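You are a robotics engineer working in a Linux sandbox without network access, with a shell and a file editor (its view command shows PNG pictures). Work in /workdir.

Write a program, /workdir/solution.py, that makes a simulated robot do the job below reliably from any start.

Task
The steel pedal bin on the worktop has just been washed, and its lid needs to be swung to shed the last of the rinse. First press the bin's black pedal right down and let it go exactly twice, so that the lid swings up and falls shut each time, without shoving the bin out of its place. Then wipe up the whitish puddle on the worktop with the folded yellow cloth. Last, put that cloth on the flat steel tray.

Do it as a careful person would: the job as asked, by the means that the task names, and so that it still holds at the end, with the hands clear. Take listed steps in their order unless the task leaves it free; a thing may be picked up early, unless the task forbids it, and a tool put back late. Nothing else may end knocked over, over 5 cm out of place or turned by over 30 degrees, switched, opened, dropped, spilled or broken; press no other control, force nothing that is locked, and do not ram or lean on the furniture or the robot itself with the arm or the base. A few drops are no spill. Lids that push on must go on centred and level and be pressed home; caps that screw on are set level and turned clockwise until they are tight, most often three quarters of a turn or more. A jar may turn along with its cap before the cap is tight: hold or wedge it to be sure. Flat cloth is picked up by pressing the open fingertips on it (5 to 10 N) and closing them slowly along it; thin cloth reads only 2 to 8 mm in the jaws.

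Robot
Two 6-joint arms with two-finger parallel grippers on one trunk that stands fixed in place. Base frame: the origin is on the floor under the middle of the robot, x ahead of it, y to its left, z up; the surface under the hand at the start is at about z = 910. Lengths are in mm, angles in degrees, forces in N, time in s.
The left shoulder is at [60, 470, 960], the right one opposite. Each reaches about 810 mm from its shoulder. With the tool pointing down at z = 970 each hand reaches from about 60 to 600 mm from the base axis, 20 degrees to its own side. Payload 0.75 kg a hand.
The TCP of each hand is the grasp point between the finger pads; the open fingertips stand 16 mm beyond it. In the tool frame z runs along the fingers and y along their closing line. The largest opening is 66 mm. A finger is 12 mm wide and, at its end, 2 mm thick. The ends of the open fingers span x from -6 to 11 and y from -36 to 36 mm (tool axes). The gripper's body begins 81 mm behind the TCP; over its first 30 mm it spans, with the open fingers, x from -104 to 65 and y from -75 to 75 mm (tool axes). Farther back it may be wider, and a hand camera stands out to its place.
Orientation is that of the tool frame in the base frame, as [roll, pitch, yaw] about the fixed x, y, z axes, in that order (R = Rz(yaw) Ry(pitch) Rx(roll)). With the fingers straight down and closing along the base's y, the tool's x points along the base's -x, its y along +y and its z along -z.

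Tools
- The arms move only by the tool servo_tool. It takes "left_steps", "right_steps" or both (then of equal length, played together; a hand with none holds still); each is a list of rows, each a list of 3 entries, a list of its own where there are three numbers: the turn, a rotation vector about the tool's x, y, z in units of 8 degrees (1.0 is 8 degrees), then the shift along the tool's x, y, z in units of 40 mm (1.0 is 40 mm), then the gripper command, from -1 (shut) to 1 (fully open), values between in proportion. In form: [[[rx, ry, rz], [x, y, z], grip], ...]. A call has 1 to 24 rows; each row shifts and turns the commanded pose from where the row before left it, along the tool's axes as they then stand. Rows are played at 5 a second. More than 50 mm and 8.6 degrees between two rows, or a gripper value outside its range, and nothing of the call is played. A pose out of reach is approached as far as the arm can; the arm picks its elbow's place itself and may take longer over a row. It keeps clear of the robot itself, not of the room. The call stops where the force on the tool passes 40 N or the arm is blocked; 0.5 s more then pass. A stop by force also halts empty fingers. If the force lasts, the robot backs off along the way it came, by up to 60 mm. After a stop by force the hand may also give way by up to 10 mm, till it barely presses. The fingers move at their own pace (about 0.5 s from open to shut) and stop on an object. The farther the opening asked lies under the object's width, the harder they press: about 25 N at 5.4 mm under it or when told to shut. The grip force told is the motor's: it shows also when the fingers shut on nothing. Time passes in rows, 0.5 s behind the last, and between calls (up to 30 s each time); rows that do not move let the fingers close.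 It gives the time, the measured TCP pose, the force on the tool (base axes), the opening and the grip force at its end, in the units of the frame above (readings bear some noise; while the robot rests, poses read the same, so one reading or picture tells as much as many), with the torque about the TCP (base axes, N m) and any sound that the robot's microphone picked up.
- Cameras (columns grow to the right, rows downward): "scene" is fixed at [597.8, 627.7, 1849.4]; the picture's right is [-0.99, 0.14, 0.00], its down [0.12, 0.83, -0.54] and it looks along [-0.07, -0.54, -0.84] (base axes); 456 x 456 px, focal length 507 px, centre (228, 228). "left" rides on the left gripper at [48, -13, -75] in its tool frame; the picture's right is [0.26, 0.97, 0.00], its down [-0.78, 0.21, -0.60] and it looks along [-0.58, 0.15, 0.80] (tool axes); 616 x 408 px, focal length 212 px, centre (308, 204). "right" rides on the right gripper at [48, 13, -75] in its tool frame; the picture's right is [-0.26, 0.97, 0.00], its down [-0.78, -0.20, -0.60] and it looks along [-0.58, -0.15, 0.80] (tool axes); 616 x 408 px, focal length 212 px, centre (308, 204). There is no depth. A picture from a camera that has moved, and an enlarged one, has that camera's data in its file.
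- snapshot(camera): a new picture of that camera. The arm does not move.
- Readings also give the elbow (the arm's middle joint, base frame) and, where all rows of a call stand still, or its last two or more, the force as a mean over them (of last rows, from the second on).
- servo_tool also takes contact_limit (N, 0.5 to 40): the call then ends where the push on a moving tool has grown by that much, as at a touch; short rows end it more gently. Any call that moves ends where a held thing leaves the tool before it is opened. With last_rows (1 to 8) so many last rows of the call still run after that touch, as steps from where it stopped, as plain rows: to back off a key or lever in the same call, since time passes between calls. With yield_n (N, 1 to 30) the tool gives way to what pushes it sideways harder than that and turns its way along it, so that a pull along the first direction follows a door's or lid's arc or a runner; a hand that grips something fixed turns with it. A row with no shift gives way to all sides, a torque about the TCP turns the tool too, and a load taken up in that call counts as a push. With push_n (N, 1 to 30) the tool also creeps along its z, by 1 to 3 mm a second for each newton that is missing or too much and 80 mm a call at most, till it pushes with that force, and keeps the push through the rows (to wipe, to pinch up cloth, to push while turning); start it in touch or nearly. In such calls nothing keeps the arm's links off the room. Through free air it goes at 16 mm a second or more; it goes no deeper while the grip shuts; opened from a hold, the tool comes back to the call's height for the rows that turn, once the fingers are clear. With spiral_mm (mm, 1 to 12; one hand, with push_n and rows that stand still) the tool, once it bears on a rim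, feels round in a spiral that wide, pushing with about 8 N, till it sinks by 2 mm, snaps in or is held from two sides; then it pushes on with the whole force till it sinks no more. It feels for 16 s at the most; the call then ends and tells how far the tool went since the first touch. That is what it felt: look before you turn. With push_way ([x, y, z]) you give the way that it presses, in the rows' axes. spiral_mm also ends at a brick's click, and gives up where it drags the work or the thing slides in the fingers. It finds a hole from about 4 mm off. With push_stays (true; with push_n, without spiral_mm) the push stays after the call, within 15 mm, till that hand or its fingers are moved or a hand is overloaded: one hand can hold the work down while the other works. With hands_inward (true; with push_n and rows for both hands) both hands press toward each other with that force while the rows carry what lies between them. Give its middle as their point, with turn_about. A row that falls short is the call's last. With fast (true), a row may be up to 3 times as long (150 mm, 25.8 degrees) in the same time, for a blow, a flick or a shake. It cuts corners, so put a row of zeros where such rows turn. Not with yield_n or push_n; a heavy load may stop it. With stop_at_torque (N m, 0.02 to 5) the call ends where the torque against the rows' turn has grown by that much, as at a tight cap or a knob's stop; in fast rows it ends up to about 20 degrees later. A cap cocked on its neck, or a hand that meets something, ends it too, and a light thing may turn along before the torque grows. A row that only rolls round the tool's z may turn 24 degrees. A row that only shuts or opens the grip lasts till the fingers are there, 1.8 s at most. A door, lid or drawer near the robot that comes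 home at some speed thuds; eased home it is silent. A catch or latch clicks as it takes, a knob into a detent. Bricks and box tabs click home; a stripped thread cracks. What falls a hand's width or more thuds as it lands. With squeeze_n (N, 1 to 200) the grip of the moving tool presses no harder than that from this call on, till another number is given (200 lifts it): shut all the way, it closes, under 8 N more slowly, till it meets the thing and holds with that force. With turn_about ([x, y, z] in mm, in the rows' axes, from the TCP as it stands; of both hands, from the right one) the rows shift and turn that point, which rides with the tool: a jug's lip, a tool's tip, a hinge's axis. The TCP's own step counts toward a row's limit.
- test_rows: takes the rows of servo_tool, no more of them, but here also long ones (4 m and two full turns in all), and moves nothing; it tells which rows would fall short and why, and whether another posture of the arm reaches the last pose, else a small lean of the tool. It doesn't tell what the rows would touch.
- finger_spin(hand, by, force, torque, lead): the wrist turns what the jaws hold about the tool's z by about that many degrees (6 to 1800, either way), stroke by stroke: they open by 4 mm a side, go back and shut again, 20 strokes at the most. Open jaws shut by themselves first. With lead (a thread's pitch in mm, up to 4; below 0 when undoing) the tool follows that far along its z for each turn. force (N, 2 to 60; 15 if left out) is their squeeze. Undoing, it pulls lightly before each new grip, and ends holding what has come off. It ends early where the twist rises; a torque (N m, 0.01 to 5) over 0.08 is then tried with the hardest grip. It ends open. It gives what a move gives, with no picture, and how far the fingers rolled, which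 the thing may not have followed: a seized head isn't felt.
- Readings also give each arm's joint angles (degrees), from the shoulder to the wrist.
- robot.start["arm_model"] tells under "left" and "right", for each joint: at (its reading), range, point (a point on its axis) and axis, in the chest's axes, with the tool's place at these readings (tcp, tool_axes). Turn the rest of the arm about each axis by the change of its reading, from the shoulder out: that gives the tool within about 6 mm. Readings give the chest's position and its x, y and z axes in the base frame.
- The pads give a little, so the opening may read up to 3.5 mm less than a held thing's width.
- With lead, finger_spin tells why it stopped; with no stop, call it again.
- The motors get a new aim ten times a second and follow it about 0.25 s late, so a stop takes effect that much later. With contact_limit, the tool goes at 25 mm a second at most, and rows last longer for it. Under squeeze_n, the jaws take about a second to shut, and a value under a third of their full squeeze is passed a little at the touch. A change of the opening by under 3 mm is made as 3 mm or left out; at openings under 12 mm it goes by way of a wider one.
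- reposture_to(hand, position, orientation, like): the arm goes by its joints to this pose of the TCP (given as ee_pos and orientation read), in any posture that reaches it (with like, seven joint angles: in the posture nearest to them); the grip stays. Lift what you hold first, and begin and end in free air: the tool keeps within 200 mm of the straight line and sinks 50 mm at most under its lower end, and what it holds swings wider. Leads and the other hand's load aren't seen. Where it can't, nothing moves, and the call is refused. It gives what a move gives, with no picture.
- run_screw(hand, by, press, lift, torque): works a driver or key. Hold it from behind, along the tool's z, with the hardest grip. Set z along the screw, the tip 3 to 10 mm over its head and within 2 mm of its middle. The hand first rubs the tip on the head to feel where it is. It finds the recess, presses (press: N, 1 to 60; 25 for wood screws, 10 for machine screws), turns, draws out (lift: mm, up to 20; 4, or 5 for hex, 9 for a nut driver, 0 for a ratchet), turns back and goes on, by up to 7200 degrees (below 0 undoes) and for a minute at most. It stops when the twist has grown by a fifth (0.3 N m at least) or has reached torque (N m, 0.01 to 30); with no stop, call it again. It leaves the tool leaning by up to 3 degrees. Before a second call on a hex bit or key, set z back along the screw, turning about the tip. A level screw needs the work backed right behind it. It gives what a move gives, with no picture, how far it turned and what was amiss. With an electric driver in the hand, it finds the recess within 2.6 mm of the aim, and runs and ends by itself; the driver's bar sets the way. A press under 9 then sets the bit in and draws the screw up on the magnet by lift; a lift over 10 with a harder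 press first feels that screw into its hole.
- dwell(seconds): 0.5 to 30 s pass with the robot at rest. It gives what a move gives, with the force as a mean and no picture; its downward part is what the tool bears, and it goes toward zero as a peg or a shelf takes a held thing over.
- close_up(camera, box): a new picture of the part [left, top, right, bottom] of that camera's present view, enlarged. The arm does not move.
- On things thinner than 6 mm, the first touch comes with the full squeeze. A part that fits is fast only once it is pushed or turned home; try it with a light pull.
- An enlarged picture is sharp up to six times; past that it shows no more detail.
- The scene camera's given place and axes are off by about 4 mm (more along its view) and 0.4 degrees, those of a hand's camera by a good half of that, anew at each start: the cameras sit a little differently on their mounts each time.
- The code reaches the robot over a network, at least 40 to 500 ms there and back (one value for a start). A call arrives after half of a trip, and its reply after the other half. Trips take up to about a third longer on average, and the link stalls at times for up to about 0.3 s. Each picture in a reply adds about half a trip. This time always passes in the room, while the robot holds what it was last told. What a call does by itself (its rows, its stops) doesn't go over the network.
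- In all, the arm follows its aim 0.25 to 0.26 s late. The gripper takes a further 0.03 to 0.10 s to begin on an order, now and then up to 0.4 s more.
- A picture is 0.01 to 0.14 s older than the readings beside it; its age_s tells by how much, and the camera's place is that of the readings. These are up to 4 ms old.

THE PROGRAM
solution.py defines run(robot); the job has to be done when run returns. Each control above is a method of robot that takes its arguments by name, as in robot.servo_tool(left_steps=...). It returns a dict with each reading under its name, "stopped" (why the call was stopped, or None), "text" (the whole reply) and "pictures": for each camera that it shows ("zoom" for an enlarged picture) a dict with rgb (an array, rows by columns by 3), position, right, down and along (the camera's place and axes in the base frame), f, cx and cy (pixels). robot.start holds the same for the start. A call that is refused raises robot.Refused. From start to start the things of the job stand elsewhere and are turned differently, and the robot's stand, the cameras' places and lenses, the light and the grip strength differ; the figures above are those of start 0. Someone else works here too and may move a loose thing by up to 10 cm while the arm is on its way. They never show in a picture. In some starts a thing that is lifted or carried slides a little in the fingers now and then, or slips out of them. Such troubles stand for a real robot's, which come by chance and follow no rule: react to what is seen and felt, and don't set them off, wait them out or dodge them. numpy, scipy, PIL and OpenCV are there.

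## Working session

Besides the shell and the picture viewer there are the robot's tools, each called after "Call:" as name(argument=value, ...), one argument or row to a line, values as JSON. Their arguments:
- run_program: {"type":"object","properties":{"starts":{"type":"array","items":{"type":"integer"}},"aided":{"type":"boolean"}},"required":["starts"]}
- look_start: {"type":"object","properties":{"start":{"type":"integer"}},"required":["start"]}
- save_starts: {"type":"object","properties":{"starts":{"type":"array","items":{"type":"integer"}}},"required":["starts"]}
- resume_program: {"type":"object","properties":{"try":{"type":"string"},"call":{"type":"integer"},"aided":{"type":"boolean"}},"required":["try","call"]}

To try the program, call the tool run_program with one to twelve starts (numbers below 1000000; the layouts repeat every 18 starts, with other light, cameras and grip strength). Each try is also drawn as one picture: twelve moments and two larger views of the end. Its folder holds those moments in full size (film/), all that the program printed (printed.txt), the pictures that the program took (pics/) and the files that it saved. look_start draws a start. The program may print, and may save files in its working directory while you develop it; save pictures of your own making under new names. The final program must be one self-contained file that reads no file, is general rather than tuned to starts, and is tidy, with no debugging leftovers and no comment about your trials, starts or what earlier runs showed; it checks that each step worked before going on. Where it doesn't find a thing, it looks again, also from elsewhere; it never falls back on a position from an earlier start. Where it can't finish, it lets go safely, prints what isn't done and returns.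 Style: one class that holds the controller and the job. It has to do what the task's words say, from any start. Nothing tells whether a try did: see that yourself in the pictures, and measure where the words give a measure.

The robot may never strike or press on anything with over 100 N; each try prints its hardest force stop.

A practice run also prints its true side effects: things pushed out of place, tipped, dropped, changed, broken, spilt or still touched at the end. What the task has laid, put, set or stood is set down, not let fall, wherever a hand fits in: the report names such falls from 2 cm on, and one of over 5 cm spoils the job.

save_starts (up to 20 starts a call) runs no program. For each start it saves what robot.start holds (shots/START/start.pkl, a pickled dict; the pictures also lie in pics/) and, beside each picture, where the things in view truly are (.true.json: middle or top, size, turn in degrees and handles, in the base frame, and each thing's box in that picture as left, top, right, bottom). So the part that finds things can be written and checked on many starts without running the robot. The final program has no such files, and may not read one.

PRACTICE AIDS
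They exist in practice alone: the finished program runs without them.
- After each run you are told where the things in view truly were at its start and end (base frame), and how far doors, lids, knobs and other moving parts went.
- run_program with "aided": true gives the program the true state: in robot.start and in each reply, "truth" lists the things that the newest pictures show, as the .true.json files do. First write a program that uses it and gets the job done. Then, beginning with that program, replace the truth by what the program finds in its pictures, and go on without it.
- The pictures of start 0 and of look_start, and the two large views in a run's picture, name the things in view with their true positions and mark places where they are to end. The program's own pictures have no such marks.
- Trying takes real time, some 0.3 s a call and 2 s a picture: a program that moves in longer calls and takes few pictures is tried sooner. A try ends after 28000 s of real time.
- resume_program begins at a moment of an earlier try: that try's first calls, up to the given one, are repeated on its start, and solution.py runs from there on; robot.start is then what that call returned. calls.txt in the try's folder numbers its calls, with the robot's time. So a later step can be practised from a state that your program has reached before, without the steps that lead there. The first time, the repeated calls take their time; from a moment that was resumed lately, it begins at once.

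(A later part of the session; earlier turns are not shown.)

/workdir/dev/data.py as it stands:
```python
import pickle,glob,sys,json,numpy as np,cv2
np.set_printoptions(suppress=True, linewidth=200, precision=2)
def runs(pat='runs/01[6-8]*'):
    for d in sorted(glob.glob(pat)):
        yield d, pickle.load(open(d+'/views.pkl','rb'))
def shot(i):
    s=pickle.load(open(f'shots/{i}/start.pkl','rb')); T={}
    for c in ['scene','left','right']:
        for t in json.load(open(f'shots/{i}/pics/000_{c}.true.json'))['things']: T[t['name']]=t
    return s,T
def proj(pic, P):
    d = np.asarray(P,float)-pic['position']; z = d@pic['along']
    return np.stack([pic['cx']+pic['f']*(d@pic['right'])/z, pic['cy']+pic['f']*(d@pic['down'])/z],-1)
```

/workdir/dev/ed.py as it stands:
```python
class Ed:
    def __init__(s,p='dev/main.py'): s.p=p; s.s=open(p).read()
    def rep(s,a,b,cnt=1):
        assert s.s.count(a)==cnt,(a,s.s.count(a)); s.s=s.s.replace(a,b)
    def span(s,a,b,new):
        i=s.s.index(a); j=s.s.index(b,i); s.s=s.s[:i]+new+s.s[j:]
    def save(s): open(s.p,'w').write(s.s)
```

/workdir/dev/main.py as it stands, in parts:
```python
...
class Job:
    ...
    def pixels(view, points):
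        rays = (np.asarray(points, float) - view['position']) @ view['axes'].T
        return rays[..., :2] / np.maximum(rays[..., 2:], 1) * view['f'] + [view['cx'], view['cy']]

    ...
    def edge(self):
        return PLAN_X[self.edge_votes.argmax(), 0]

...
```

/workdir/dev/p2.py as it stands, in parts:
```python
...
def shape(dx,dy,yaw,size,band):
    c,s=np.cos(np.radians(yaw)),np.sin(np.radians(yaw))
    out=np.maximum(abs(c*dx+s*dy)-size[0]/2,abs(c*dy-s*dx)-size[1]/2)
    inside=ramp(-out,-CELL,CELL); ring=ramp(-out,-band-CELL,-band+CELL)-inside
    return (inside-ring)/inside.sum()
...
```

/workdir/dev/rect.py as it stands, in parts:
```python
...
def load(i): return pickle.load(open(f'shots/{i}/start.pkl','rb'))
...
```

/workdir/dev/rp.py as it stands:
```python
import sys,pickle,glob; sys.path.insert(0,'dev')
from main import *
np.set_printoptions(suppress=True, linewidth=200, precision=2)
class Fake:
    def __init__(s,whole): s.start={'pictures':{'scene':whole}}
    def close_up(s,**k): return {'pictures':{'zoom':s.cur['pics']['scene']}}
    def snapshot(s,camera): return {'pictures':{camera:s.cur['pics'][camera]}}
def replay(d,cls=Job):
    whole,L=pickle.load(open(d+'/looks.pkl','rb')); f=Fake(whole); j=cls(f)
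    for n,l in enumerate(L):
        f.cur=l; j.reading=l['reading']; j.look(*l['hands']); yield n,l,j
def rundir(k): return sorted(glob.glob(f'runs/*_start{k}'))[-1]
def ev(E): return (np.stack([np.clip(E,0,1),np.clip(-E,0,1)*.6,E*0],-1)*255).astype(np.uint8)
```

```bash
cd /workdir && cat > dev/e12.py <<'EOF'
from rp import *
class A(Job):
    def learn_grain(s,v,t):
        if t==1: super().learn_grain(v,t)
for k in sys.argv[1:]:
    for c in (Job,A):
        o=[]
        for n,l,j in replay(rundir(k),c):
            h=l['hands'][0]; o.append(f"{h[0]}{j.offset[h][0]:.0f},{j.offset[h][1]:.0f},{l['pics'][h]['position'][2]-j.views[0]['position'][2]:.0f}")
        print(k,c.__name__,*o,j.edge(),j.views[-1]['position'])
EOF
python dev/e12.py 104 105 102
```

```text
104 Job r6,5,0 r2,7,-2 r4,4,3 l7,-1,-1 l10,-0,-0 l10,-2,-2 l6,-2,-1 l7,2,1 l9,-2,-3 l9,-1,-3 l12,2,-1 l11,3,6 l9,-0,-2 l9,0,6 l6,0,-0 r4,4,3 l-14,9,-1 232.5 [ 415.9  621.8 1917.5]
104 A r6,5,0 r2,7,-2 r4,4,3 l7,-2,-1 l10,-0,-0 l10,-1,-2 l6,-3,-1 l7,3,-0 l9,-2,-3 l8,-1,-3 l12,2,-0 l12,3,6 l8,-0,-2 l9,0,6 l6,0,-1 r4,4,3 l-14,8,-1 232.5 [ 415.9  621.8 1917.5]
105 Job r-11,11,7 r-10,-4,-6 r-12,4,7 l-5,6,5 l-8,6,4 l-10,7,4 l-10,8,4 l-7,6,4 l-10,6,5 l-8,8,-3 l-10,9,4 l-10,10,2 l-15,10,5 l-15,9,-3 l-20,13,6 r-11,4,6 l-11,24,5 247.5 [  197.3 -1165.7  2061.7]
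105 A r-11,11,7 r-10,-4,-6 r-12,4,7 l-5,6,5 l-6,6,4 l-11,7,3 l-11,7,3 l-6,6,4 l-9,6,5 l-8,8,-4 l-10,9,5 l-10,8,-3 l-15,10,5 l-16,9,-4 l-20,13,6 r-11,4,5 l-10,24,6 247.5 [  197.3 -1165.7  2061.7]
102 Job r0,-1,1 r-1,-4,-0 r-2,-0,1 l-1,0,1 l-3,-0,1 l-6,-5,0 l-5,-5,1 l-4,-1,1 l1,3,3 l-5,-4,1 l0,-3,3 l-6,-4,1 l-2,-3,1 l-8,-3,0 r-2,-1,0 l-7,-5,2 240.0 [ 863.9  758.5 1851.7]
102 A r0,-1,1 r-1,-5,-1 r-1,-0,1 l-1,0,1 l-4,-1,1 l-6,-5,1 l-5,-5,2 l-3,-0,4 l1,3,3 l-5,-5,1 l1,-2,4 l-7,-5,-0 l-1,-3,0 l-8,-4,0 r-1,-1,-0 l-8,-4,5 240.0 [ 863.9  758.5 1851.7]
```

```bash
cd /workdir && cat > dev/e13.py <<'EOF'
from rp import *
for k in sys.argv[1:]:
    whole,L=pickle.load(open(rundir(k)+'/looks.pkl','rb')); o=[]
    for l in L:
        h=l['hands'][0]; r=l['reading']; R=Rotation.from_euler('xyz',r[h+'_orientation'],degrees=True).as_matrix()
        o.append(h[0]+','.join(f'{x:.0f}' for x in R.T@(l['pics'][h]['position']-r[h+'_ee_pos'])))
    print(k,*o); print([np.round(l['reading']['left_joint angles']).tolist() for l in (L[3],L[-1])])
EOF
python dev/e13.py 104 105; tail -12 runs/020_start104/log.txt
```

```text
104 r47,13,-75 r48,12,-74 r47,13,-75 l47,-12,-76 l49,-13,-75 l46,-13,-75 l47,-12,-75 l49,-11,-76 l47,-13,-75 l48,-13,-76 l49,-12,-75 l48,-13,-75 l48,-14,-76 l48,-13,-76 l49,-13,-79 r47,13,-75 l48,-13,-76
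[[22.0, 17.0, 0.0, 50.0, 1.0, 87.0, 0.0], [23.0, 14.0, 0.0, 49.0, -1.0, 87.0, 0.0]]
105 r46,13,-75 r48,12,-75 r47,13,-75 l47,-12,-76 l49,-13,-75 l47,-13,-75 l47,-13,-74 l48,-12,-75 l49,-13,-75 l48,-13,-75 l47,-13,-76 l48,-13,-75 l48,-13,-76 l49,-12,-75 l48,-13,-77 r47,12,-75 l47,-13,-76
[[14.0, 17.0, 0.0, 50.0, -0.0, 97.0, 0.0], [14.0, 16.0, 0.0, 48.0, 0.0, 98.0, -0.0]]
t177     play left 4 None [668. 245. 973.] F [-22.   5.  -2.] w 21.1 {'thud', 'click'} 
t178     play left 3 None [671. 243. 952.] F [-22.   5.  -0.] w 21.1 {'thud', 'click'} 
t180     play left 2 None [671. 243. 953.] F [-14.   4.   1.] w 36.0 {'thud', 'click'} 
t182     play left 6 None [639. 281. 978.] F [23. -5. -2.] w 36.0 {'thud', 'click'} 
t183     play left 5 None [ 638.  281. 1073.] F [ 1. -1. -9.] w 36.0 {'thud', 'click'} 
t183 < lay_down 
t187     play left 14 None [ 518.  281. 1182.] F [-16.   8. -14.] w 66.0 {'thud', 'click'} 
t187 look 16 ('left', 'right') [array([ 5., -5.]), array([2., 6.])] edge 232.5
t187   fit (220, 320) [709. 205.] 123 0.83
t187   fit (162, 166) [694. 211.] 43 0.96
t187 > off_tray
t187 < off_tray off-14
```

```bash
cd /workdir && cat > dev/e12.py <<'EOF'
from rp import *
for k in sys.argv[1:]:
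    for n,l,j in replay(rundir(k)):
        h=l['hands'][0]
        if h=='left': print(k,n,l['by'][-1],j.offset[h][:2].round(),(l['pics'][h]['position']-j.views[0]['position']).round(),Rotation.from_matrix(j.tilt[h]).as_rotvec(degrees=True).round(1),np.round(l['reading']['left_joint angles']).astype(int))
EOF
python dev/e12.py 104 105
```

```text
104 3 search [ 7. -1.] [ 5. -3. -1.] [-5.3  2.6  2.7] [22 17  0 50  1 87  0]
104 4 search [10. -0.] [ 7. -4. -0.] [-4.3  2.3  3.3] [ 24   4   0  70   0 107   0]
104 5 search [10. -2.] [ 7. -3. -2.] [-3.4  4.2  2.6] [48 15  0 51 -1 98  0]
104 6 search [ 6. -2.] [ 4. -5. -1.] [-5.6  2.4  2.6] [19 17  0 50  0 87  0]
104 7 search [7. 2.] [ 6. -3.  1.] [-4.9  0.4  3.4] [ -2  -7   0  82   1 105  -1]
104 8 search [ 9. -2.] [ 7. -3. -3.] [-3.4  5.2  2.6] [56 16  0 51 -2 82  1]
104 9 search [ 9. -1.] [ 6. -2. -3.] [-3.   5.   2.6] [55 17  0 49  0 89  0]
104 10 search [12.  2.] [ 9. -2. -1.] [-3.6  3.1  3.4] [ 37  -7   0  81   0 107   0]
104 11 press_cloth [11.  3.] [12. -6.  6.] [-4.7  3.1  4.9] [  33  -12    0  105    4   76 -112]
104 12 leftover [ 9. -0.] [ 7. -3. -2.] [-2.9  4.6  2.6] [55 16  0 49  0 98  0]
104 13 press_cloth [9. 0.] [11. -7.  6.] [-3.9  4.1  5. ] [ 48  -1   0  95  -1  75 -83]
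104 14 bring_to_edge [6. 0.] [ 9. -4. -0.] [-2.2  3.9  3. ] [ 58   7   0  62   0 110  -1]
104 16 put_on_tray [-14.   9.] [ 5. -3. -1.] [-5.3  2.6  2.3] [23 14  0 49 -1 87  0]
105 3 search [-5.  6.] [-4. 13.  5.] [ 3.  -0.7  2.1] [14 17  0 50  0 97  0]
105 4 search [-8.  6.] [-6. 13.  4.] [ 3.5 -1.2  1.7] [ 23   0   0  74   0 106  -1]
105 5 search [-10.   7.] [-6. 13.  4.] [ 2.5 -2.   2.2] [ 47  16   0  49   0 101   1]
105 6 search [-10.   8.] [-6. 13.  4.] [ 2.5 -2.   2.2] [49 17  0 49  0 99  0]
105 7 search [-7.  6.] [-5. 13.  4.] [ 3.5 -1.3  1.7] [ 24   0   0  75   0 106   0]
105 8 search [-10.   6.] [-7. 13.  5.] [ 3.5 -1.3  1.9] [ 25 -21   0  93   0 107   0]
105 9 press_cloth [-8.  8.] [-5. 14. -3.] [ 4.  -0.9  1. ] [  19  -24    0  115    6   78 -120]
105 10 leftover [-10.   9.] [-5. 15.  4.] [ 2.7 -2.2  2.4] [ 48  16   0  47   0 111   0]
105 11 press_cloth [-10.  10.] [-4. 15.  2.] [ 3.3 -2.3  0.6] [  36   -4    0   99    7   77 -123]
105 12 bring_to_edge [-15.  10.] [-7. 14.  5.] [ 2.5 -2.8  1.9] [ 57   4   0  68   0 108  -1]
105 13 press_cloth [-15.   9.] [-5. 14. -3.] [ 2.6 -2.7  0.9] [ 56   1   0  90   0  77 -91]
105 14 bring_to_edge [-20.  13.] [-7. 14.  6.] [ 2.8 -2.9  1.8] [ 51  -7   0  81   0 106  -1]
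105 16 put_on_tray [-11.  24.] [-3. 14.  5.] [ 3.  -0.7  2.3] [14 16  0 48  0 98  0]
```

```bash
cd /workdir && python - <<'EOF'
import sys; sys.path.insert(0,'dev')
from ed import Ed
e=Ed()
e.rep("""            view['position'] = tip + self.tilt[hand] @ (view['position'] - read_tip)
            view['axes'] = view['axes'] @ self.tilt[hand].T
""","""            view.update(read_axes=view['axes'], axes=view['axes'] @ self.tilt[hand].T,
                        position=tip + self.tilt[hand] @ (view['position'] - read_tip))
""")
e.rep("self.tilt[hand] = axes.T @ view['axes'] @ self.tilt[hand]","self.tilt[hand] = axes.T @ view['read_axes']")
e.save()
EOF
python dev/e9.py 101 104 105 | grep -v "^ [CTM]" && cat dev/main.py dev/footer.py > solution.py
```

```text
== 101
 P 1,8,1:1.42 -7,19,5:1.42
 E 92 173 7 8 7 1 1 -0 3 1 2 1 -1 3 8 1 3 1
 W 5:[-102.  175.]3900 6:[-102.  175.]3944
== 104
 P 3,6,1:1.50 -0,8,1:1.50
 E 8 5 6 9 13 13 8 9 12 13 5 4 3 4 6 -3 -1
 W 8:[-95. 168.]3906 9:[-95. 170.]3900
== 105
 P -2,2,-0:1.38 -2,-10,2:1.49
 E -4 -2 -5 3 0 -2 -3 0 -2 -0 -2 -1 -5 -2 -5 -4 3
 W 5:[-102.  169.]3506 6:[-102.  169.]3494
```

Call:
run_program(
  starts=[106,107,108,109,110,111,112,113,115,116,117,119],
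)

```text
start 106: the program ran to its end; ended at 169 s after 129 calls; force stops 0; side effects: none; picture: runs/021_start106/film.png
truly, at the start (base frame, mm): pedal middle [550.0, -150.0, 949.0], turned to -0.0 degrees (shut 0.0, open 6.0); folded cleaning cloth middle [461.0, 230.0, 920.0], turned 152.0 degrees; steel serving tray middle [792.0, 289.0, 919.0], turned -162.0 degrees; microwave door middle [527.0, -914.0, 1064.0], turned to 0.0 degrees (shut 0.0, open 100.0); cutlery drawer middle [553.0, -776.0, 757.0], slid to 0.0 (shut 0.0, open 360.0)
truly, at the end (base frame, mm): pedal middle [550.0, -150.0, 949.0], turned to -0.0 degrees (shut 0.0, open 6.0); folded cleaning cloth middle [797.0, 289.0, 924.0], turned -171.0 degrees; steel serving tray middle [792.0, 289.0, 919.0], turned -162.0 degrees; rubbing alcohol bottle cap middle [760.0, 540.0, 1103.0], turned -95.0 degrees; rubbing alcohol bottle middle [760.0, 540.0, 1009.0], turned -95.0 degrees; pedal bin lid middle [699.0, -150.0, 1273.0], turned to -0.0 degrees (shut 0.0, open 94.0); pedal bin middle [700.0, -150.0, 1082.0], turned -90.0 degrees
truly, parts that move: pedal turns from 0 (shut) to 6 (open) degrees: -0 at the start, -0 to 6.5 on the way, -0 at the end; microwave door turns from 0 (shut) to 100 (open) degrees: 0 at the start, 0 to 0 on the way, 0 at the end; cutlery drawer slides from 0 (shut) to 360 (open) mm: 0 at the start, 0 to 0 on the way, 0 at the end; pedal bin lid turns from 0 (shut) to 94 (open) degrees: -0 at the start, -0 to 43.6 on the way, -0 at the end
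Done: the lid swung twice, the puddle is wiped up and the cloth lies on the tray.
tread:ct tread:ct press930 left0 press931 press932 over32/-1 w21 share1.00 looks16 t168

start 107: the program ran to its end; ended at 165 s after 114 calls; force stops 0; side effects: none; picture: runs/021_start107/film.png
truly, at the start (base frame, mm): pedal middle [550.0, -200.0, 949.0], turned to -0.0 degrees (shut 0.0, open 6.0); folded cleaning cloth middle [407.0, 271.0, 920.0], turned -107.0 degrees; steel serving tray middle [736.0, 291.0, 919.0], turned -92.0 degrees; microwave door middle [527.0, -964.0, 1064.0], turned to 0.0 degrees (shut 0.0, open 100.0); cutlery drawer middle [553.0, -826.0, 757.0], slid to 0.0 (shut 0.0, open 360.0); towel drawer middle [453.0, 350.0, 757.0], slid to 0.0 (shut 0.0, open 360.0)
truly, at the end (base frame, mm): pedal middle [550.0, -200.0, 949.0], turned to -0.0 degrees (shut 0.0, open 6.0); folded cleaning cloth middle [744.0, 297.0, 924.0], turned -91.0 degrees; steel serving tray middle [736.0, 291.0, 919.0], turned -92.0 degrees; rubbing alcohol bottle cap middle [760.0, 504.0, 1103.0], turned -95.0 degrees; rubbing alcohol bottle middle [760.0, 504.0, 1009.0], turned -95.0 degrees; pedal bin lid middle [699.0, -200.0, 1273.0], turned to -0.0 degrees (shut 0.0, open 94.0); pedal bin middle [700.0, -200.0, 1082.0], turned -90.0 degrees
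truly, parts that move: pedal turns from 0 (shut) to 6 (open) degrees: -0 at the start, -0 to 6.5 on the way, -0 at the end; microwave door turns from 0 (shut) to 100 (open) degrees: 0 at the start, 0 to 0 on the way, 0 at the end; cutlery drawer slides from 0 (shut) to 360 (open) mm: 0 at the start, 0 to 0 on the way, 0 at the end; towel drawer slides from 0 (shut) to 360 (open) mm: 0 at the start, 0 to 0 on the way, 0 at the end; pedal bin lid turns from 0 (shut) to 94 (open) degrees: -0 at the start, -0 to 43.2 on the way, -0 at the end
Done: the lid swung twice, the puddle is wiped up and the cloth lies on the tray.
tread:ct tread:ct press930 left0 press931 over40/-9 w22 share1.00 looks14 t164

start 108: the program ran to its end; ended at 157 s after 114 calls; force stops 0; side effects: none; picture: runs/021_start108/film.png
truly, at the start (base frame, mm): pedal middle [550.0, -150.0, 949.0], turned to -0.0 degrees (shut 0.0, open 6.0); folded cleaning cloth middle [476.0, 197.0, 920.0], turned -95.0 degrees; steel serving tray middle [747.0, 191.0, 919.0], turned -169.0 degrees; microwave door middle [527.0, -914.0, 1064.0], turned to 0.0 degrees (shut 0.0, open 100.0); cutlery drawer middle [553.0, -776.0, 757.0], slid to 0.0 (shut 0.0, open 360.0)
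truly, at the end (base frame, mm): pedal middle [550.0, -150.0, 949.0], turned to -0.0 degrees (shut 0.0, open 6.0); folded cleaning cloth middle [751.0, 192.0, 924.0], turned -90.0 degrees; steel serving tray middle [742.0, 187.0, 919.0], turned -169.0 degrees; pedal bin lid middle [699.0, -150.0, 1273.0], turned to -0.0 degrees (shut 0.0, open 94.0); rubbing alcohol bottle cap middle [851.0, 460.0, 1103.0], turned -95.0 degrees; rubbing alcohol bottle middle [851.0, 460.0, 1009.0], turned -95.0 degrees; pedal bin middle [700.0, -150.0, 1082.0], turned -90.0 degrees
truly, parts that move: pedal turns from 0 (shut) to 6 (open) degrees: -0 at the start, -0 to 6.5 on the way, -0 at the end; microwave door turns from 0 (shut) to 100 (open) degrees: 0 at the start, 0 to 0 on the way, 0 at the end; cutlery drawer slides from 0 (shut) to 360 (open) mm: 0 at the start, 0 to 0 on the way, 0 at the end; pedal bin lid turns from 0 (shut) to 94 (open) degrees: -0 at the start, -0 to 39.2 on the way, -0 at the end
Done: the lid swung twice, the puddle is wiped up and the cloth lies on the tray.
tread:ct tread:ct press932 left0 press932 over33/-4 w21 share1.00 looks14 t155

start 109: the program ran to its end; ended at 198 s after 134 calls; force stops 0; side effects: none; picture: runs/021_start109/film.png
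truly, at the start (base frame, mm): pedal middle [550.0, -150.0, 949.0], turned to -0.0 degrees (shut 0.0, open 6.0); folded cleaning cloth middle [403.0, 472.0, 920.0], turned 57.0 degrees; steel serving tray middle [725.0, 248.0, 919.0], turned 175.0 degrees
truly, at the end (base frame, mm): pedal middle [550.0, -150.0, 949.0], turned to -0.0 degrees (shut 0.0, open 6.0); folded cleaning cloth middle [732.0, 239.0, 924.0], turned 85.0 degrees; steel serving tray middle [725.0, 248.0, 919.0], turned 175.0 degrees; rubbing alcohol bottle cap middle [760.0, 582.0, 1103.0], turned -95.0 degrees; pedal bin lid middle [699.0, -150.0, 1273.0], turned to -0.0 degrees (shut 0.0, open 94.0); rubbing alcohol bottle middle [760.0, 582.0, 1009.0], turned -95.0 degrees; pedal bin middle [700.0, -150.0, 1082.0], turned -90.0 degrees
truly, parts that move: pedal turns from 0 (shut) to 6 (open) degrees: -0 at the start, -0 to 6.5 on the way, -0 at the end; towel drawer slides from 0 (shut) to 360 (open) mm: 0 at the start, 0 to 0 on the way, 0 at the end; pedal bin lid turns from 0 (shut) to 94 (open) degrees: -0 at the start, -0 to 45.4 on the way, -0 at the end
Done: the lid swung twice, the puddle is wiped up and the cloth lies on the tray.
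tread:ct tread:ct press929 left0 press930 press929 over37/-2 w22 share1.00 looks18 t197

start 110: the program ran to its end; ended at 192 s after 127 calls; force stops 0; side effects: none; picture: runs/021_start110/film.png
truly, at the start (base frame, mm): pedal middle [550.0, -200.0, 949.0], turned to -0.0 degrees (shut 0.0, open 6.0); folded cleaning cloth middle [476.0, 196.0, 920.0], turned -168.0 degrees; steel serving tray middle [760.0, 236.0, 919.0], turned 90.0 degrees; microwave door middle [527.0, -964.0, 1064.0], turned to 0.0 degrees (shut 0.0, open 100.0); cutlery drawer middle [553.0, -826.0, 757.0], slid to 0.0 (shut 0.0, open 360.0)
truly, at the end (base frame, mm): pedal middle [550.0, -200.0, 949.0], turned to -0.0 degrees (shut 0.0, open 6.0); folded cleaning cloth middle [762.0, 246.0, 924.0], turned 180.0 degrees; steel serving tray middle [760.0, 236.0, 919.0], turned 90.0 degrees; pedal bin lid middle [699.0, -200.0, 1273.0], turned to -0.0 degrees (shut 0.0, open 94.0); rubbing alcohol bottle cap middle [942.0, 410.0, 1103.0], turned -95.0 degrees; towel drawer middle [453.0, 350.0, 757.0], slid to 0.0 (shut 0.0, open 360.0); pedal bin middle [700.0, -200.0, 1082.0], turned -90.0 degrees; rubbing alcohol bottle middle [942.0, 410.0, 1009.0], turned -95.0 degrees
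truly, parts that move: pedal turns from 0 (shut) to 6 (open) degrees: -0 at the start, -0 to 6.5 on the way, -0 at the end; microwave door turns from 0 (shut) to 100 (open) degrees: 0 at the start, 0 to 0 on the way, 0 at the end; cutlery drawer slides from 0 (shut) to 360 (open) mm: 0 at the start, 0 to 0 on the way, 0 at the end; towel drawer slides from 0 (shut) to 360 (open) mm: 0 at the start, 0 to 0 on the way, 0 at the end; pedal bin lid turns from 0 (shut) to 94 (open) degrees: -0 at the start, -0 to 43.1 on the way, -0 at the end; gadget drawer slides from 0 (shut) to 360 (open) mm: 0 at the start, 0 to 0 on the way, 0 at the end
Done: the lid swung twice, the puddle is wiped up and the cloth lies on the tray.
tread:ct tread:ct press931 left0 press931 over37/1 w21 share1.00 looks17 t190

start 111: the program ran to its end; ended at 170 s after 130 calls; force stops 0; side effects: none; picture: runs/021_start111/film.png
truly, at the start (base frame, mm): pedal middle [550.0, -150.0, 949.0], turned to -0.0 degrees (shut 0.0, open 6.0); folded cleaning cloth middle [349.0, 312.0, 920.0], turned -45.0 degrees; steel serving tray middle [694.0, 225.0, 919.0], turned 77.0 degrees; microwave door middle [528.0, -913.0, 1064.0], turned to 0.0 degrees (shut 0.0, open 100.0); cutlery drawer middle [553.0, -776.0, 757.0], slid to 0.0 (shut 0.0, open 360.0)
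truly, at the end (base frame, mm): pedal middle [550.0, -150.0, 949.0], turned to -0.0 degrees (shut 0.0, open 6.0); folded cleaning cloth middle [708.0, 220.0, 924.0], turned -14.0 degrees; steel serving tray middle [694.0, 225.0, 919.0], turned 77.0 degrees; rubbing alcohol bottle cap middle [760.0, 491.0, 1103.0], turned -95.0 degrees; pedal bin lid middle [699.0, -150.0, 1273.0], turned to -0.0 degrees (shut 0.0, open 94.0); rubbing alcohol bottle middle [760.0, 491.0, 1009.0], turned -95.0 degrees; pedal bin middle [700.0, -150.0, 1082.0], turned -90.0 degrees
truly, parts that move: pedal turns from 0 (shut) to 6 (open) degrees: -0 at the start, -0 to 6.5 on the way, -0 at the end; microwave door turns from 0 (shut) to 100 (open) degrees: 0 at the start, 0 to 0 on the way, 0 at the end; cutlery drawer slides from 0 (shut) to 360 (open) mm: 0 at the start, 0 to 0 on the way, 0 at the end; pedal bin lid turns from 0 (shut) to 94 (open) degrees: -0 at the start, -0 to 43.1 on the way, -0 at the end
Done: the lid swung twice, the puddle is wiped up and the cloth lies on the tray.
tread:ct tread:ct press930 left0 press929 press929 over33/-1 w23 share1.00 looks16 t169

start 112: the program ran to its end; ended at 205 s after 143 calls; force stops 0; side effects: none; picture: runs/021_start112/film.png
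truly, at the start (base frame, mm): pedal middle [550.0, -150.0, 949.0], turned to -0.0 degrees (shut 0.0, open 6.0); folded cleaning cloth middle [455.0, 241.0, 920.0], turned -2.0 degrees; steel serving tray middle [756.0, 249.0, 919.0], turned -78.0 degrees; microwave door middle [527.0, -914.0, 1064.0], turned to 0.0 degrees (shut 0.0, open 100.0); towel drawer middle [453.0, 400.0, 757.0], slid to 0.0 (shut 0.0, open 360.0)
truly, at the end (base frame, mm): pedal middle [550.0, -150.0, 949.0], turned to -0.0 degrees (shut 0.0, open 6.0); folded cleaning cloth middle [301.0, 83.0, 920.0], turned -1.0 degrees; steel serving tray middle [756.0, 249.0, 919.0], turned -78.0 degrees; pedal bin lid middle [699.0, -150.0, 1273.0], turned to -0.0 degrees (shut 0.0, open 94.0); pedal bin middle [700.0, -150.0, 1082.0], turned -90.0 degrees
truly, parts that move: pedal turns from 0 (shut) to 6 (open) degrees: -0 at the start, -0 to 6.5 on the way, -0 at the end; microwave door turns from 0 (shut) to 100 (open) degrees: 0 at the start, 0 to 0 on the way, 0 at the end; towel drawer slides from 0 (shut) to 360 (open) mm: 0 at the start, 0 to 0 on the way, 0 at the end; pedal bin lid turns from 0 (shut) to 94 (open) degrees: -0 at the start, -0 to 47.8 on the way, -0 at the end; gadget drawer slides from 0 (shut) to 360 (open) mm: 0 at the start, 0 to 0 on the way, 0 at the end
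Not done, as the cloth does not lie on the tray: put the cloth on the tray
tread:ct tread:ct press932 left0 press931 over31/-2 w66 over27/-2 w66 over27/-2 w66 over27/-2 w66 over34/-2 w66 looks17 t204

start 113: the program ran to its end; ended at 185 s after 136 calls; force stops 0; side effects: none; picture: runs/021_start113/film.png
truly, at the start (base frame, mm): pedal middle [550.0, -200.0, 949.0], turned to -0.0 degrees (shut 0.0, open 6.0); folded cleaning cloth middle [403.0, 357.0, 920.0], turned 145.0 degrees; steel serving tray middle [769.0, 223.0, 919.0], turned -84.0 degrees; microwave door middle [527.0, -964.0, 1064.0], turned to 0.0 degrees (shut 0.0, open 100.0); cutlery drawer middle [553.0, -826.0, 757.0], slid to 0.0 (shut 0.0, open 360.0)
truly, at the end (base frame, mm): pedal middle [550.0, -200.0, 949.0], turned to -0.0 degrees (shut 0.0, open 6.0); folded cleaning cloth middle [774.0, 233.0, 924.0], turned 99.0 degrees; steel serving tray middle [767.0, 225.0, 919.0], turned -84.0 degrees; rubbing alcohol bottle cap middle [760.0, 471.0, 1103.0], turned -95.0 degrees; rubbing alcohol bottle middle [760.0, 471.0, 1009.0], turned -95.0 degrees; pedal bin lid middle [699.0, -200.0, 1273.0], turned to -0.0 degrees (shut 0.0, open 94.0); pedal bin middle [700.0, -200.0, 1082.0], turned -90.0 degrees
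truly, parts that move: pedal turns from 0 (shut) to 6 (open) degrees: -0 at the start, -0 to 6.5 on the way, -0 at the end; microwave door turns from 0 (shut) to 100 (open) degrees: 0 at the start, 0 to 0 on the way, 0 at the end; cutlery drawer slides from 0 (shut) to 360 (open) mm: 0 at the start, 0 to 0 on the way, 0 at the end; pedal bin lid turns from 0 (shut) to 94 (open) degrees: -0 at the start, -0 to 43.9 on the way, -0 at the end; towel drawer slides from 0 (shut) to 360 (open) mm: 0 at the start, 0 to 0 on the way, 0 at the end
Done: the lid swung twice, the puddle is wiped up and the cloth lies on the tray.
tread:ct tread:ct press931 left0 press931 press932 over34/6 w21 share1.00 looks19 t184

start 115: the program ran to its end; ended at 150 s after 115 calls; force stops 0; side effects: none; picture: runs/021_start115/film.png
truly, at the start (base frame, mm): pedal middle [550.0, -150.0, 949.0], turned to -0.0 degrees (shut 0.0, open 6.0); folded cleaning cloth middle [394.0, 301.0, 920.0], turned -86.0 degrees; steel serving tray middle [711.0, 205.0, 919.0], turned -5.0 degrees; microwave door middle [527.0, -914.0, 1064.0], turned to 0.0 degrees (shut 0.0, open 100.0); cutlery drawer middle [553.0, -776.0, 757.0], slid to 0.0 (shut 0.0, open 360.0)
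truly, at the end (base frame, mm): pedal middle [550.0, -150.0, 949.0], turned to -0.0 degrees (shut 0.0, open 6.0); folded cleaning cloth middle [714.0, 201.0, 924.0], turned -96.0 degrees; steel serving tray middle [711.0, 205.0, 919.0], turned -5.0 degrees; rubbing alcohol bottle cap middle [814.0, 460.0, 1103.0], turned -95.0 degrees; pedal bin lid middle [699.0, -150.0, 1273.0], turned to -0.0 degrees (shut 0.0, open 94.0); rubbing alcohol bottle middle [814.0, 460.0, 1009.0], turned -95.0 degrees; pedal bin middle [700.0, -150.0, 1082.0], turned -90.0 degrees
truly, parts that move: pedal turns from 0 (shut) to 6 (open) degrees: -0 at the start, -0 to 6.5 on the way, -0 at the end; microwave door turns from 0 (shut) to 100 (open) degrees: 0 at the start, 0 to 0 on the way, 0 at the end; cutlery drawer slides from 0 (shut) to 360 (open) mm: 0 at the start, 0 to 0 on the way, 0 at the end; pedal bin lid turns from 0 (shut) to 94 (open) degrees: -0 at the start, -0 to 37.3 on the way, -0 at the end
Done: the lid swung twice, the puddle is wiped up and the cloth lies on the tray.
tread:ct tread:ct press929 left0 press930 over35/1 w21 share1.00 looks14 t149

start 116: the program ran to its end; ended at 175 s after 115 calls; force stops 0; side effects: none; picture: runs/021_start116/film.png
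truly, at the start (base frame, mm): pedal middle [550.0, -150.0, 949.0], turned to -0.0 degrees (shut 0.0, open 6.0); folded cleaning cloth middle [404.0, 372.0, 920.0], turned 171.0 degrees; steel serving tray middle [773.0, 237.0, 919.0], turned 61.0 degrees; microwave door middle [528.0, -913.0, 1064.0], turned to 0.0 degrees (shut 0.0, open 100.0); cutlery drawer middle [553.0, -776.0, 757.0], slid to 0.0 (shut 0.0, open 360.0)
truly, at the end (base frame, mm): pedal middle [550.0, -150.0, 949.0], turned to -0.0 degrees (shut 0.0, open 6.0); folded cleaning cloth middle [784.0, 228.0, 924.0], turned 153.0 degrees; steel serving tray middle [773.0, 237.0, 919.0], turned 61.0 degrees; rubbing alcohol bottle cap middle [828.0, 460.0, 1103.0], turned -95.0 degrees; pedal bin lid middle [699.0, -150.0, 1273.0], turned to -0.0 degrees (shut 0.0, open 94.0); rubbing alcohol bottle middle [828.0, 460.0, 1009.0], turned -95.0 degrees; pedal bin middle [700.0, -150.0, 1082.0], turned -90.0 degrees
truly, parts that move: pedal turns from 0 (shut) to 6 (open) degrees: -0 at the start, -0 to 6.5 on the way, -0 at the end; microwave door turns from 0 (shut) to 100 (open) degrees: 0 at the start, 0 to 0 on the way, 0 at the end; cutlery drawer slides from 0 (shut) to 360 (open) mm: 0 at the start, 0 to 0 on the way, 0 at the end; pedal bin lid turns from 0 (shut) to 94 (open) degrees: -0 at the start, -0 to 40.9 on the way, -0 at the end
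Done: the lid swung twice, the puddle is wiped up and the cloth lies on the tray.
tread:ct tread:ct press931 left0 press931 over32/1 w21 share1.00 looks14 t173

start 117: the program ran to its end; ended at 179 s after 130 calls; force stops 0; side effects: none; picture: runs/021_start117/film.png
truly, at the start (base frame, mm): pedal middle [550.0, -200.0, 949.0], turned to -0.0 degrees (shut 0.0, open 6.0); folded cleaning cloth middle [399.0, 177.0, 920.0], turned 157.0 degrees; steel serving tray middle [777.0, 233.0, 919.0], turned -155.0 degrees; microwave door middle [527.0, -964.0, 1064.0], turned to 0.0 degrees (shut 0.0, open 100.0); cutlery drawer middle [553.0, -826.0, 757.0], slid to 0.0 (shut 0.0, open 360.0)
truly, at the end (base frame, mm): pedal middle [550.0, -200.0, 949.0], turned to -0.0 degrees (shut 0.0, open 6.0); folded cleaning cloth middle [778.0, 237.0, 924.0], turned -175.0 degrees; steel serving tray middle [777.0, 233.0, 919.0], turned -155.0 degrees; rubbing alcohol bottle cap middle [760.0, 477.0, 1103.0], turned -95.0 degrees; rubbing alcohol bottle middle [760.0, 477.0, 1009.0], turned -95.0 degrees; pedal bin lid middle [699.0, -200.0, 1273.0], turned to -0.0 degrees (shut 0.0, open 94.0); pedal bin middle [700.0, -200.0, 1082.0], turned -90.0 degrees
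truly, parts that move: pedal turns from 0 (shut) to 6 (open) degrees: -0 at the start, -0 to 6.5 on the way, -0 at the end; microwave door turns from 0 (shut) to 100 (open) degrees: 0 at the start, 0 to 0 on the way, 0 at the end; cutlery drawer slides from 0 (shut) to 360 (open) mm: 0 at the start, 0 to 0 on the way, 0 at the end; pedal bin lid turns from 0 (shut) to 94 (open) degrees: -0 at the start, -0 to 44.8 on the way, -0 at the end; gadget drawer slides from 0 (shut) to 360 (open) mm: 0 at the start, 0 to 0 on the way, 0 at the end; towel drawer slides from 0 (shut) to 360 (open) mm: 0 at the start, 0 to 0 on the way, 0 at the end
Done: the lid swung twice, the puddle is wiped up and the cloth lies on the tray.
tread:ct tread:ct press930 left0 press929 press930 over31/1 w22 share1.00 looks16 t178

start 119: the program ran to its end; ended at 201 s after 154 calls; force stops 0; side effects: none; picture: runs/021_start119/film.png
truly, at the start (base frame, mm): pedal middle [550.0, -150.0, 949.0], turned to -0.0 degrees (shut 0.0, open 6.0); folded cleaning cloth middle [473.0, 288.0, 920.0], turned 123.0 degrees; steel serving tray middle [836.0, 289.0, 919.0], turned 88.0 degrees; microwave door middle [528.0, -913.0, 1064.0], turned to 0.0 degrees (shut 0.0, open 100.0); cutlery drawer middle [553.0, -776.0, 757.0], slid to 0.0 (shut 0.0, open 360.0)
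truly, at the end (base frame, mm): pedal middle [550.0, -150.0, 949.0], turned to -0.0 degrees (shut 0.0, open 6.0); folded cleaning cloth middle [819.0, 292.0, 924.0], turned 90.0 degrees; steel serving tray middle [836.0, 289.0, 919.0], turned 88.0 degrees; pedal bin lid middle [699.0, -150.0, 1273.0], turned to -0.0 degrees (shut 0.0, open 94.0); rubbing alcohol bottle cap middle [933.0, 460.0, 1103.0], turned -95.0 degrees; pedal bin middle [700.0, -150.0, 1082.0], turned -90.0 degrees; rubbing alcohol bottle middle [933.0, 460.0, 1009.0], turned -95.0 degrees
truly, parts that move: pedal turns from 0 (shut) to 6 (open) degrees: -0 at the start, -0 to 6.5 on the way, -0 at the end; microwave door turns from 0 (shut) to 100 (open) degrees: 0 at the start, 0 to 0 on the way, 0 at the end; cutlery drawer slides from 0 (shut) to 360 (open) mm: 0 at the start, 0 to 0 on the way, 0 at the end; pedal bin lid turns from 0 (shut) to 94 (open) degrees: -0 at the start, -0 to 41.4 on the way, -0 at the end
Done: the lid swung twice, the puddle is wiped up and the cloth lies on the tray.
tread:ct tread:ct press930 left0 press929 press929 over37/5 STOP:stopped in row 6 (left hand): the held thing left the tool;  w0 press929 over38/1 w21 share1.00 looks19 t200
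```

```bash
cd /workdir && grep -n "" runs/021_start112/log.txt | sed 's/array//g' | awk '/> bring_to_edge/{f=1} f' | cut -c1-110 | sed "s/{'.*}//" | head -44; echo; grep -n "" runs/021_start119/log.txt | sed 's/array//g' | awk '/> pick_up/{f=1} f' | cut -c1-210 | sed "s/{'.*}//" | head -18; python - <<'EOF'
import pickle,cv2,numpy as np
ims=[]
for d,ns in (('runs/021_start112',(11,12)),('runs/021_start119',(13,14))):
    w,L=pickle.load(open(d+'/looks.pkl','rb'))
    for n in ns:
        p=L[n]['pics']; s=np.zeros((456,456,3),np.uint8); a=p['scene']['rgb']; s[:a.shape[0],:a.shape[1]]=a
        ims.append(np.hstack([cv2.resize(p['left']['rgb'],(516,342)),cv2.resize(s,(342,342))]))
cv2.imwrite('t.png',np.vstack([np.hstack(ims[:2]),np.hstack(ims[2:])])[...,::-1])
EOF
```

```text
87:t100 > bring_to_edge
88:t100 > press_cloth
89:t105     play left 12 None [ 334.  235. 1032.] F [ 10. -10.   6.] w 65.8  
90:t105 look 10 ('left',) [([ -4., -11.])] edge 242.5
91:t105   fit (162, 166) [351. 227.] 0 1.83
92:t108     play left 4 None [353. 228. 959.] F [ 1. -2.  7.] w 0.0  
93:t109     play left 1 None [352. 228. 952.] F [2. 0. 6.] w 0.0  
94:t111     play left 5 8 [351. 228. 934.] F [ 3. -0.  7.] w 0.0  
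95:t112     play left 5 8 [353. 226. 931.] F [ 3. -0. 16.] w 0.0  
96:t114     play left 5 8 [353. 226. 931.] F [ 2. -0. 13.] w 0.0  
97:t114 < press_cloth press931
98:t117     play left 11 7 [297. 103. 931.] F [-3. 12.  6.] w 0.0  
99:t118     play left 1 7 [294.  98. 931.] F [-7. 18. 17.] w 0.0  
100:t120     play left 4 None [291.  94. 989.] F [ 0.  1. -8.] w 0.0  
101:t121     play left 2 None [ 291.   98. 1021.] F [ 2. -6. -3.] w 0.0  
102:t124     play left 11 None [ 259.  154. 1138.] F [ -4.   6. -11.] w 66.0  
103:t124 look 11 ('left',) [([-2., -6.])] edge 240.0
104:t124   fit (162, 166) [292.  95.] -2 1.9
105:t124 < bring_to_edge over31/-2
106:t124 > pick_up
107:t128     play left 9 None [ 177.   99. 1025.] F [ 2. -3.  5.] w 66.0  
108:t129     play left 3 None [174. 101. 939.] F [-1. -3.  4.] w 66.0  
109:t131     play left 5 None [233.  96. 925.] F [-2. -4.  5.] w 66.0  
110:t132     play left 2 None [233.  96. 924.] F [-1. -2.  5.] w 0.0  
111:t134     play left 2 None [233.  96. 924.] F [-1. -1.  4.] w 66.0  
112:t135     play left 2 None [179. 101. 930.] F [ 3.  9. -1.] w 66.0  
113:t135 < pick_up w66
114:t136     play left 4 None [ 177.  101. 1011.] F [ 2. -0. -8.] w 66.0  
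115:t139     play left 10 None [ 260.  151. 1144.] F [ -8.  14. -14.] w 66.0  
116:t139 look 12 ('left', 'right') [([-2., -6.]), ([-1., -6.])] edge 240.0
117:t139   fit (220, 320) [753. 261.] 101 1.66
118:t139   fit (162, 166) [296.  95.] -2 1.89
119:t139 > bring_to_edge
120:t139 < bring_to_edge over27/-2
121:t139 > pick_up
122:t144     play left 10 None [ 175.   97. 1019.] F [ 1. -3.  5.] w 66.0  
123:t145     play left 3 None [175. 100. 938.] F [-2. -4.  5.] w 66.0  
124:t147     play left 5 None [232.  97. 925.] F [-1. -4.  5.] w 66.0  
125:t148     play left 2 None [232.  97. 925.] F [-0. -3.  5.] w 0.0  
126:t150     play left 2 None [233.  98. 924.] F [-3.  0.  4.] w 66.0  
127:t151     play left 2 None [177. 102. 931.] F [ 4. 10. -1.] w 66.0  
128:t151 < pick_up w66
129:t153     play left 4 None [ 176.   99. 1012.] F [ 2.  1. -9.] w 66.0  
130:t155     play left 10 None [ 263.  153. 1142.] F [ -8.  13. -14.] w 66.0  

121:t129 > pick_up
122:t133     play left 9 None [ 182.  156. 1028.] F [ 1. -3.  4.] w 65.5  
123:t134     play left 3 None [182. 157. 939.] F [-2. -2.  5.] w 65.5  
124:t136     play left 5 None [240. 164. 921.] F [-3. -9. -2.] w 65.5  
125:t136     play left 1 None [242. 165. 920.] F [-2. -5. -6.] w 65.5  
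126:t137     play left 1 None [243. 164. 924.] F [ 0.  3. -9.] w 65.5  
127:t139     play left 2 None [243. 163. 926.] F [ 0.  0. -6.] w 22.4  
128:t140     play left 5 None [275. 167. 961.] F [-1.  0. -9.] w 21.3  
129:t142     play left 10 None [ 324.  172. 1024.] F [-1.  1.  0.] w 0.0  stopped in row 6 (left hand): the held thing left the tool; the commanded pose is now the measured one
130:t142 < pick_up w0
131:t145     play left 9 None [ 258.  214. 1132.] F [ -4.   6. -10.] w 66.1  
132:t145 look 14 ('left', 'right') [([-12.,  -5.]), ([-13.,  -4.])] edge 247.5
133:t145   fit (220, 320) [833. 292.] 86 1.55
134:t145   fit (162, 166) [333. 171.] 5 1.81
135:t145 > bring_to_edge
136:t145 > press_cloth
137:t149     play left 11 None [ 319.  187. 1041.] F [ 4. -6.  6.] w 66.1  
138:t149 look 15 ('left',) [([-9., -3.])] edge 247.5
```

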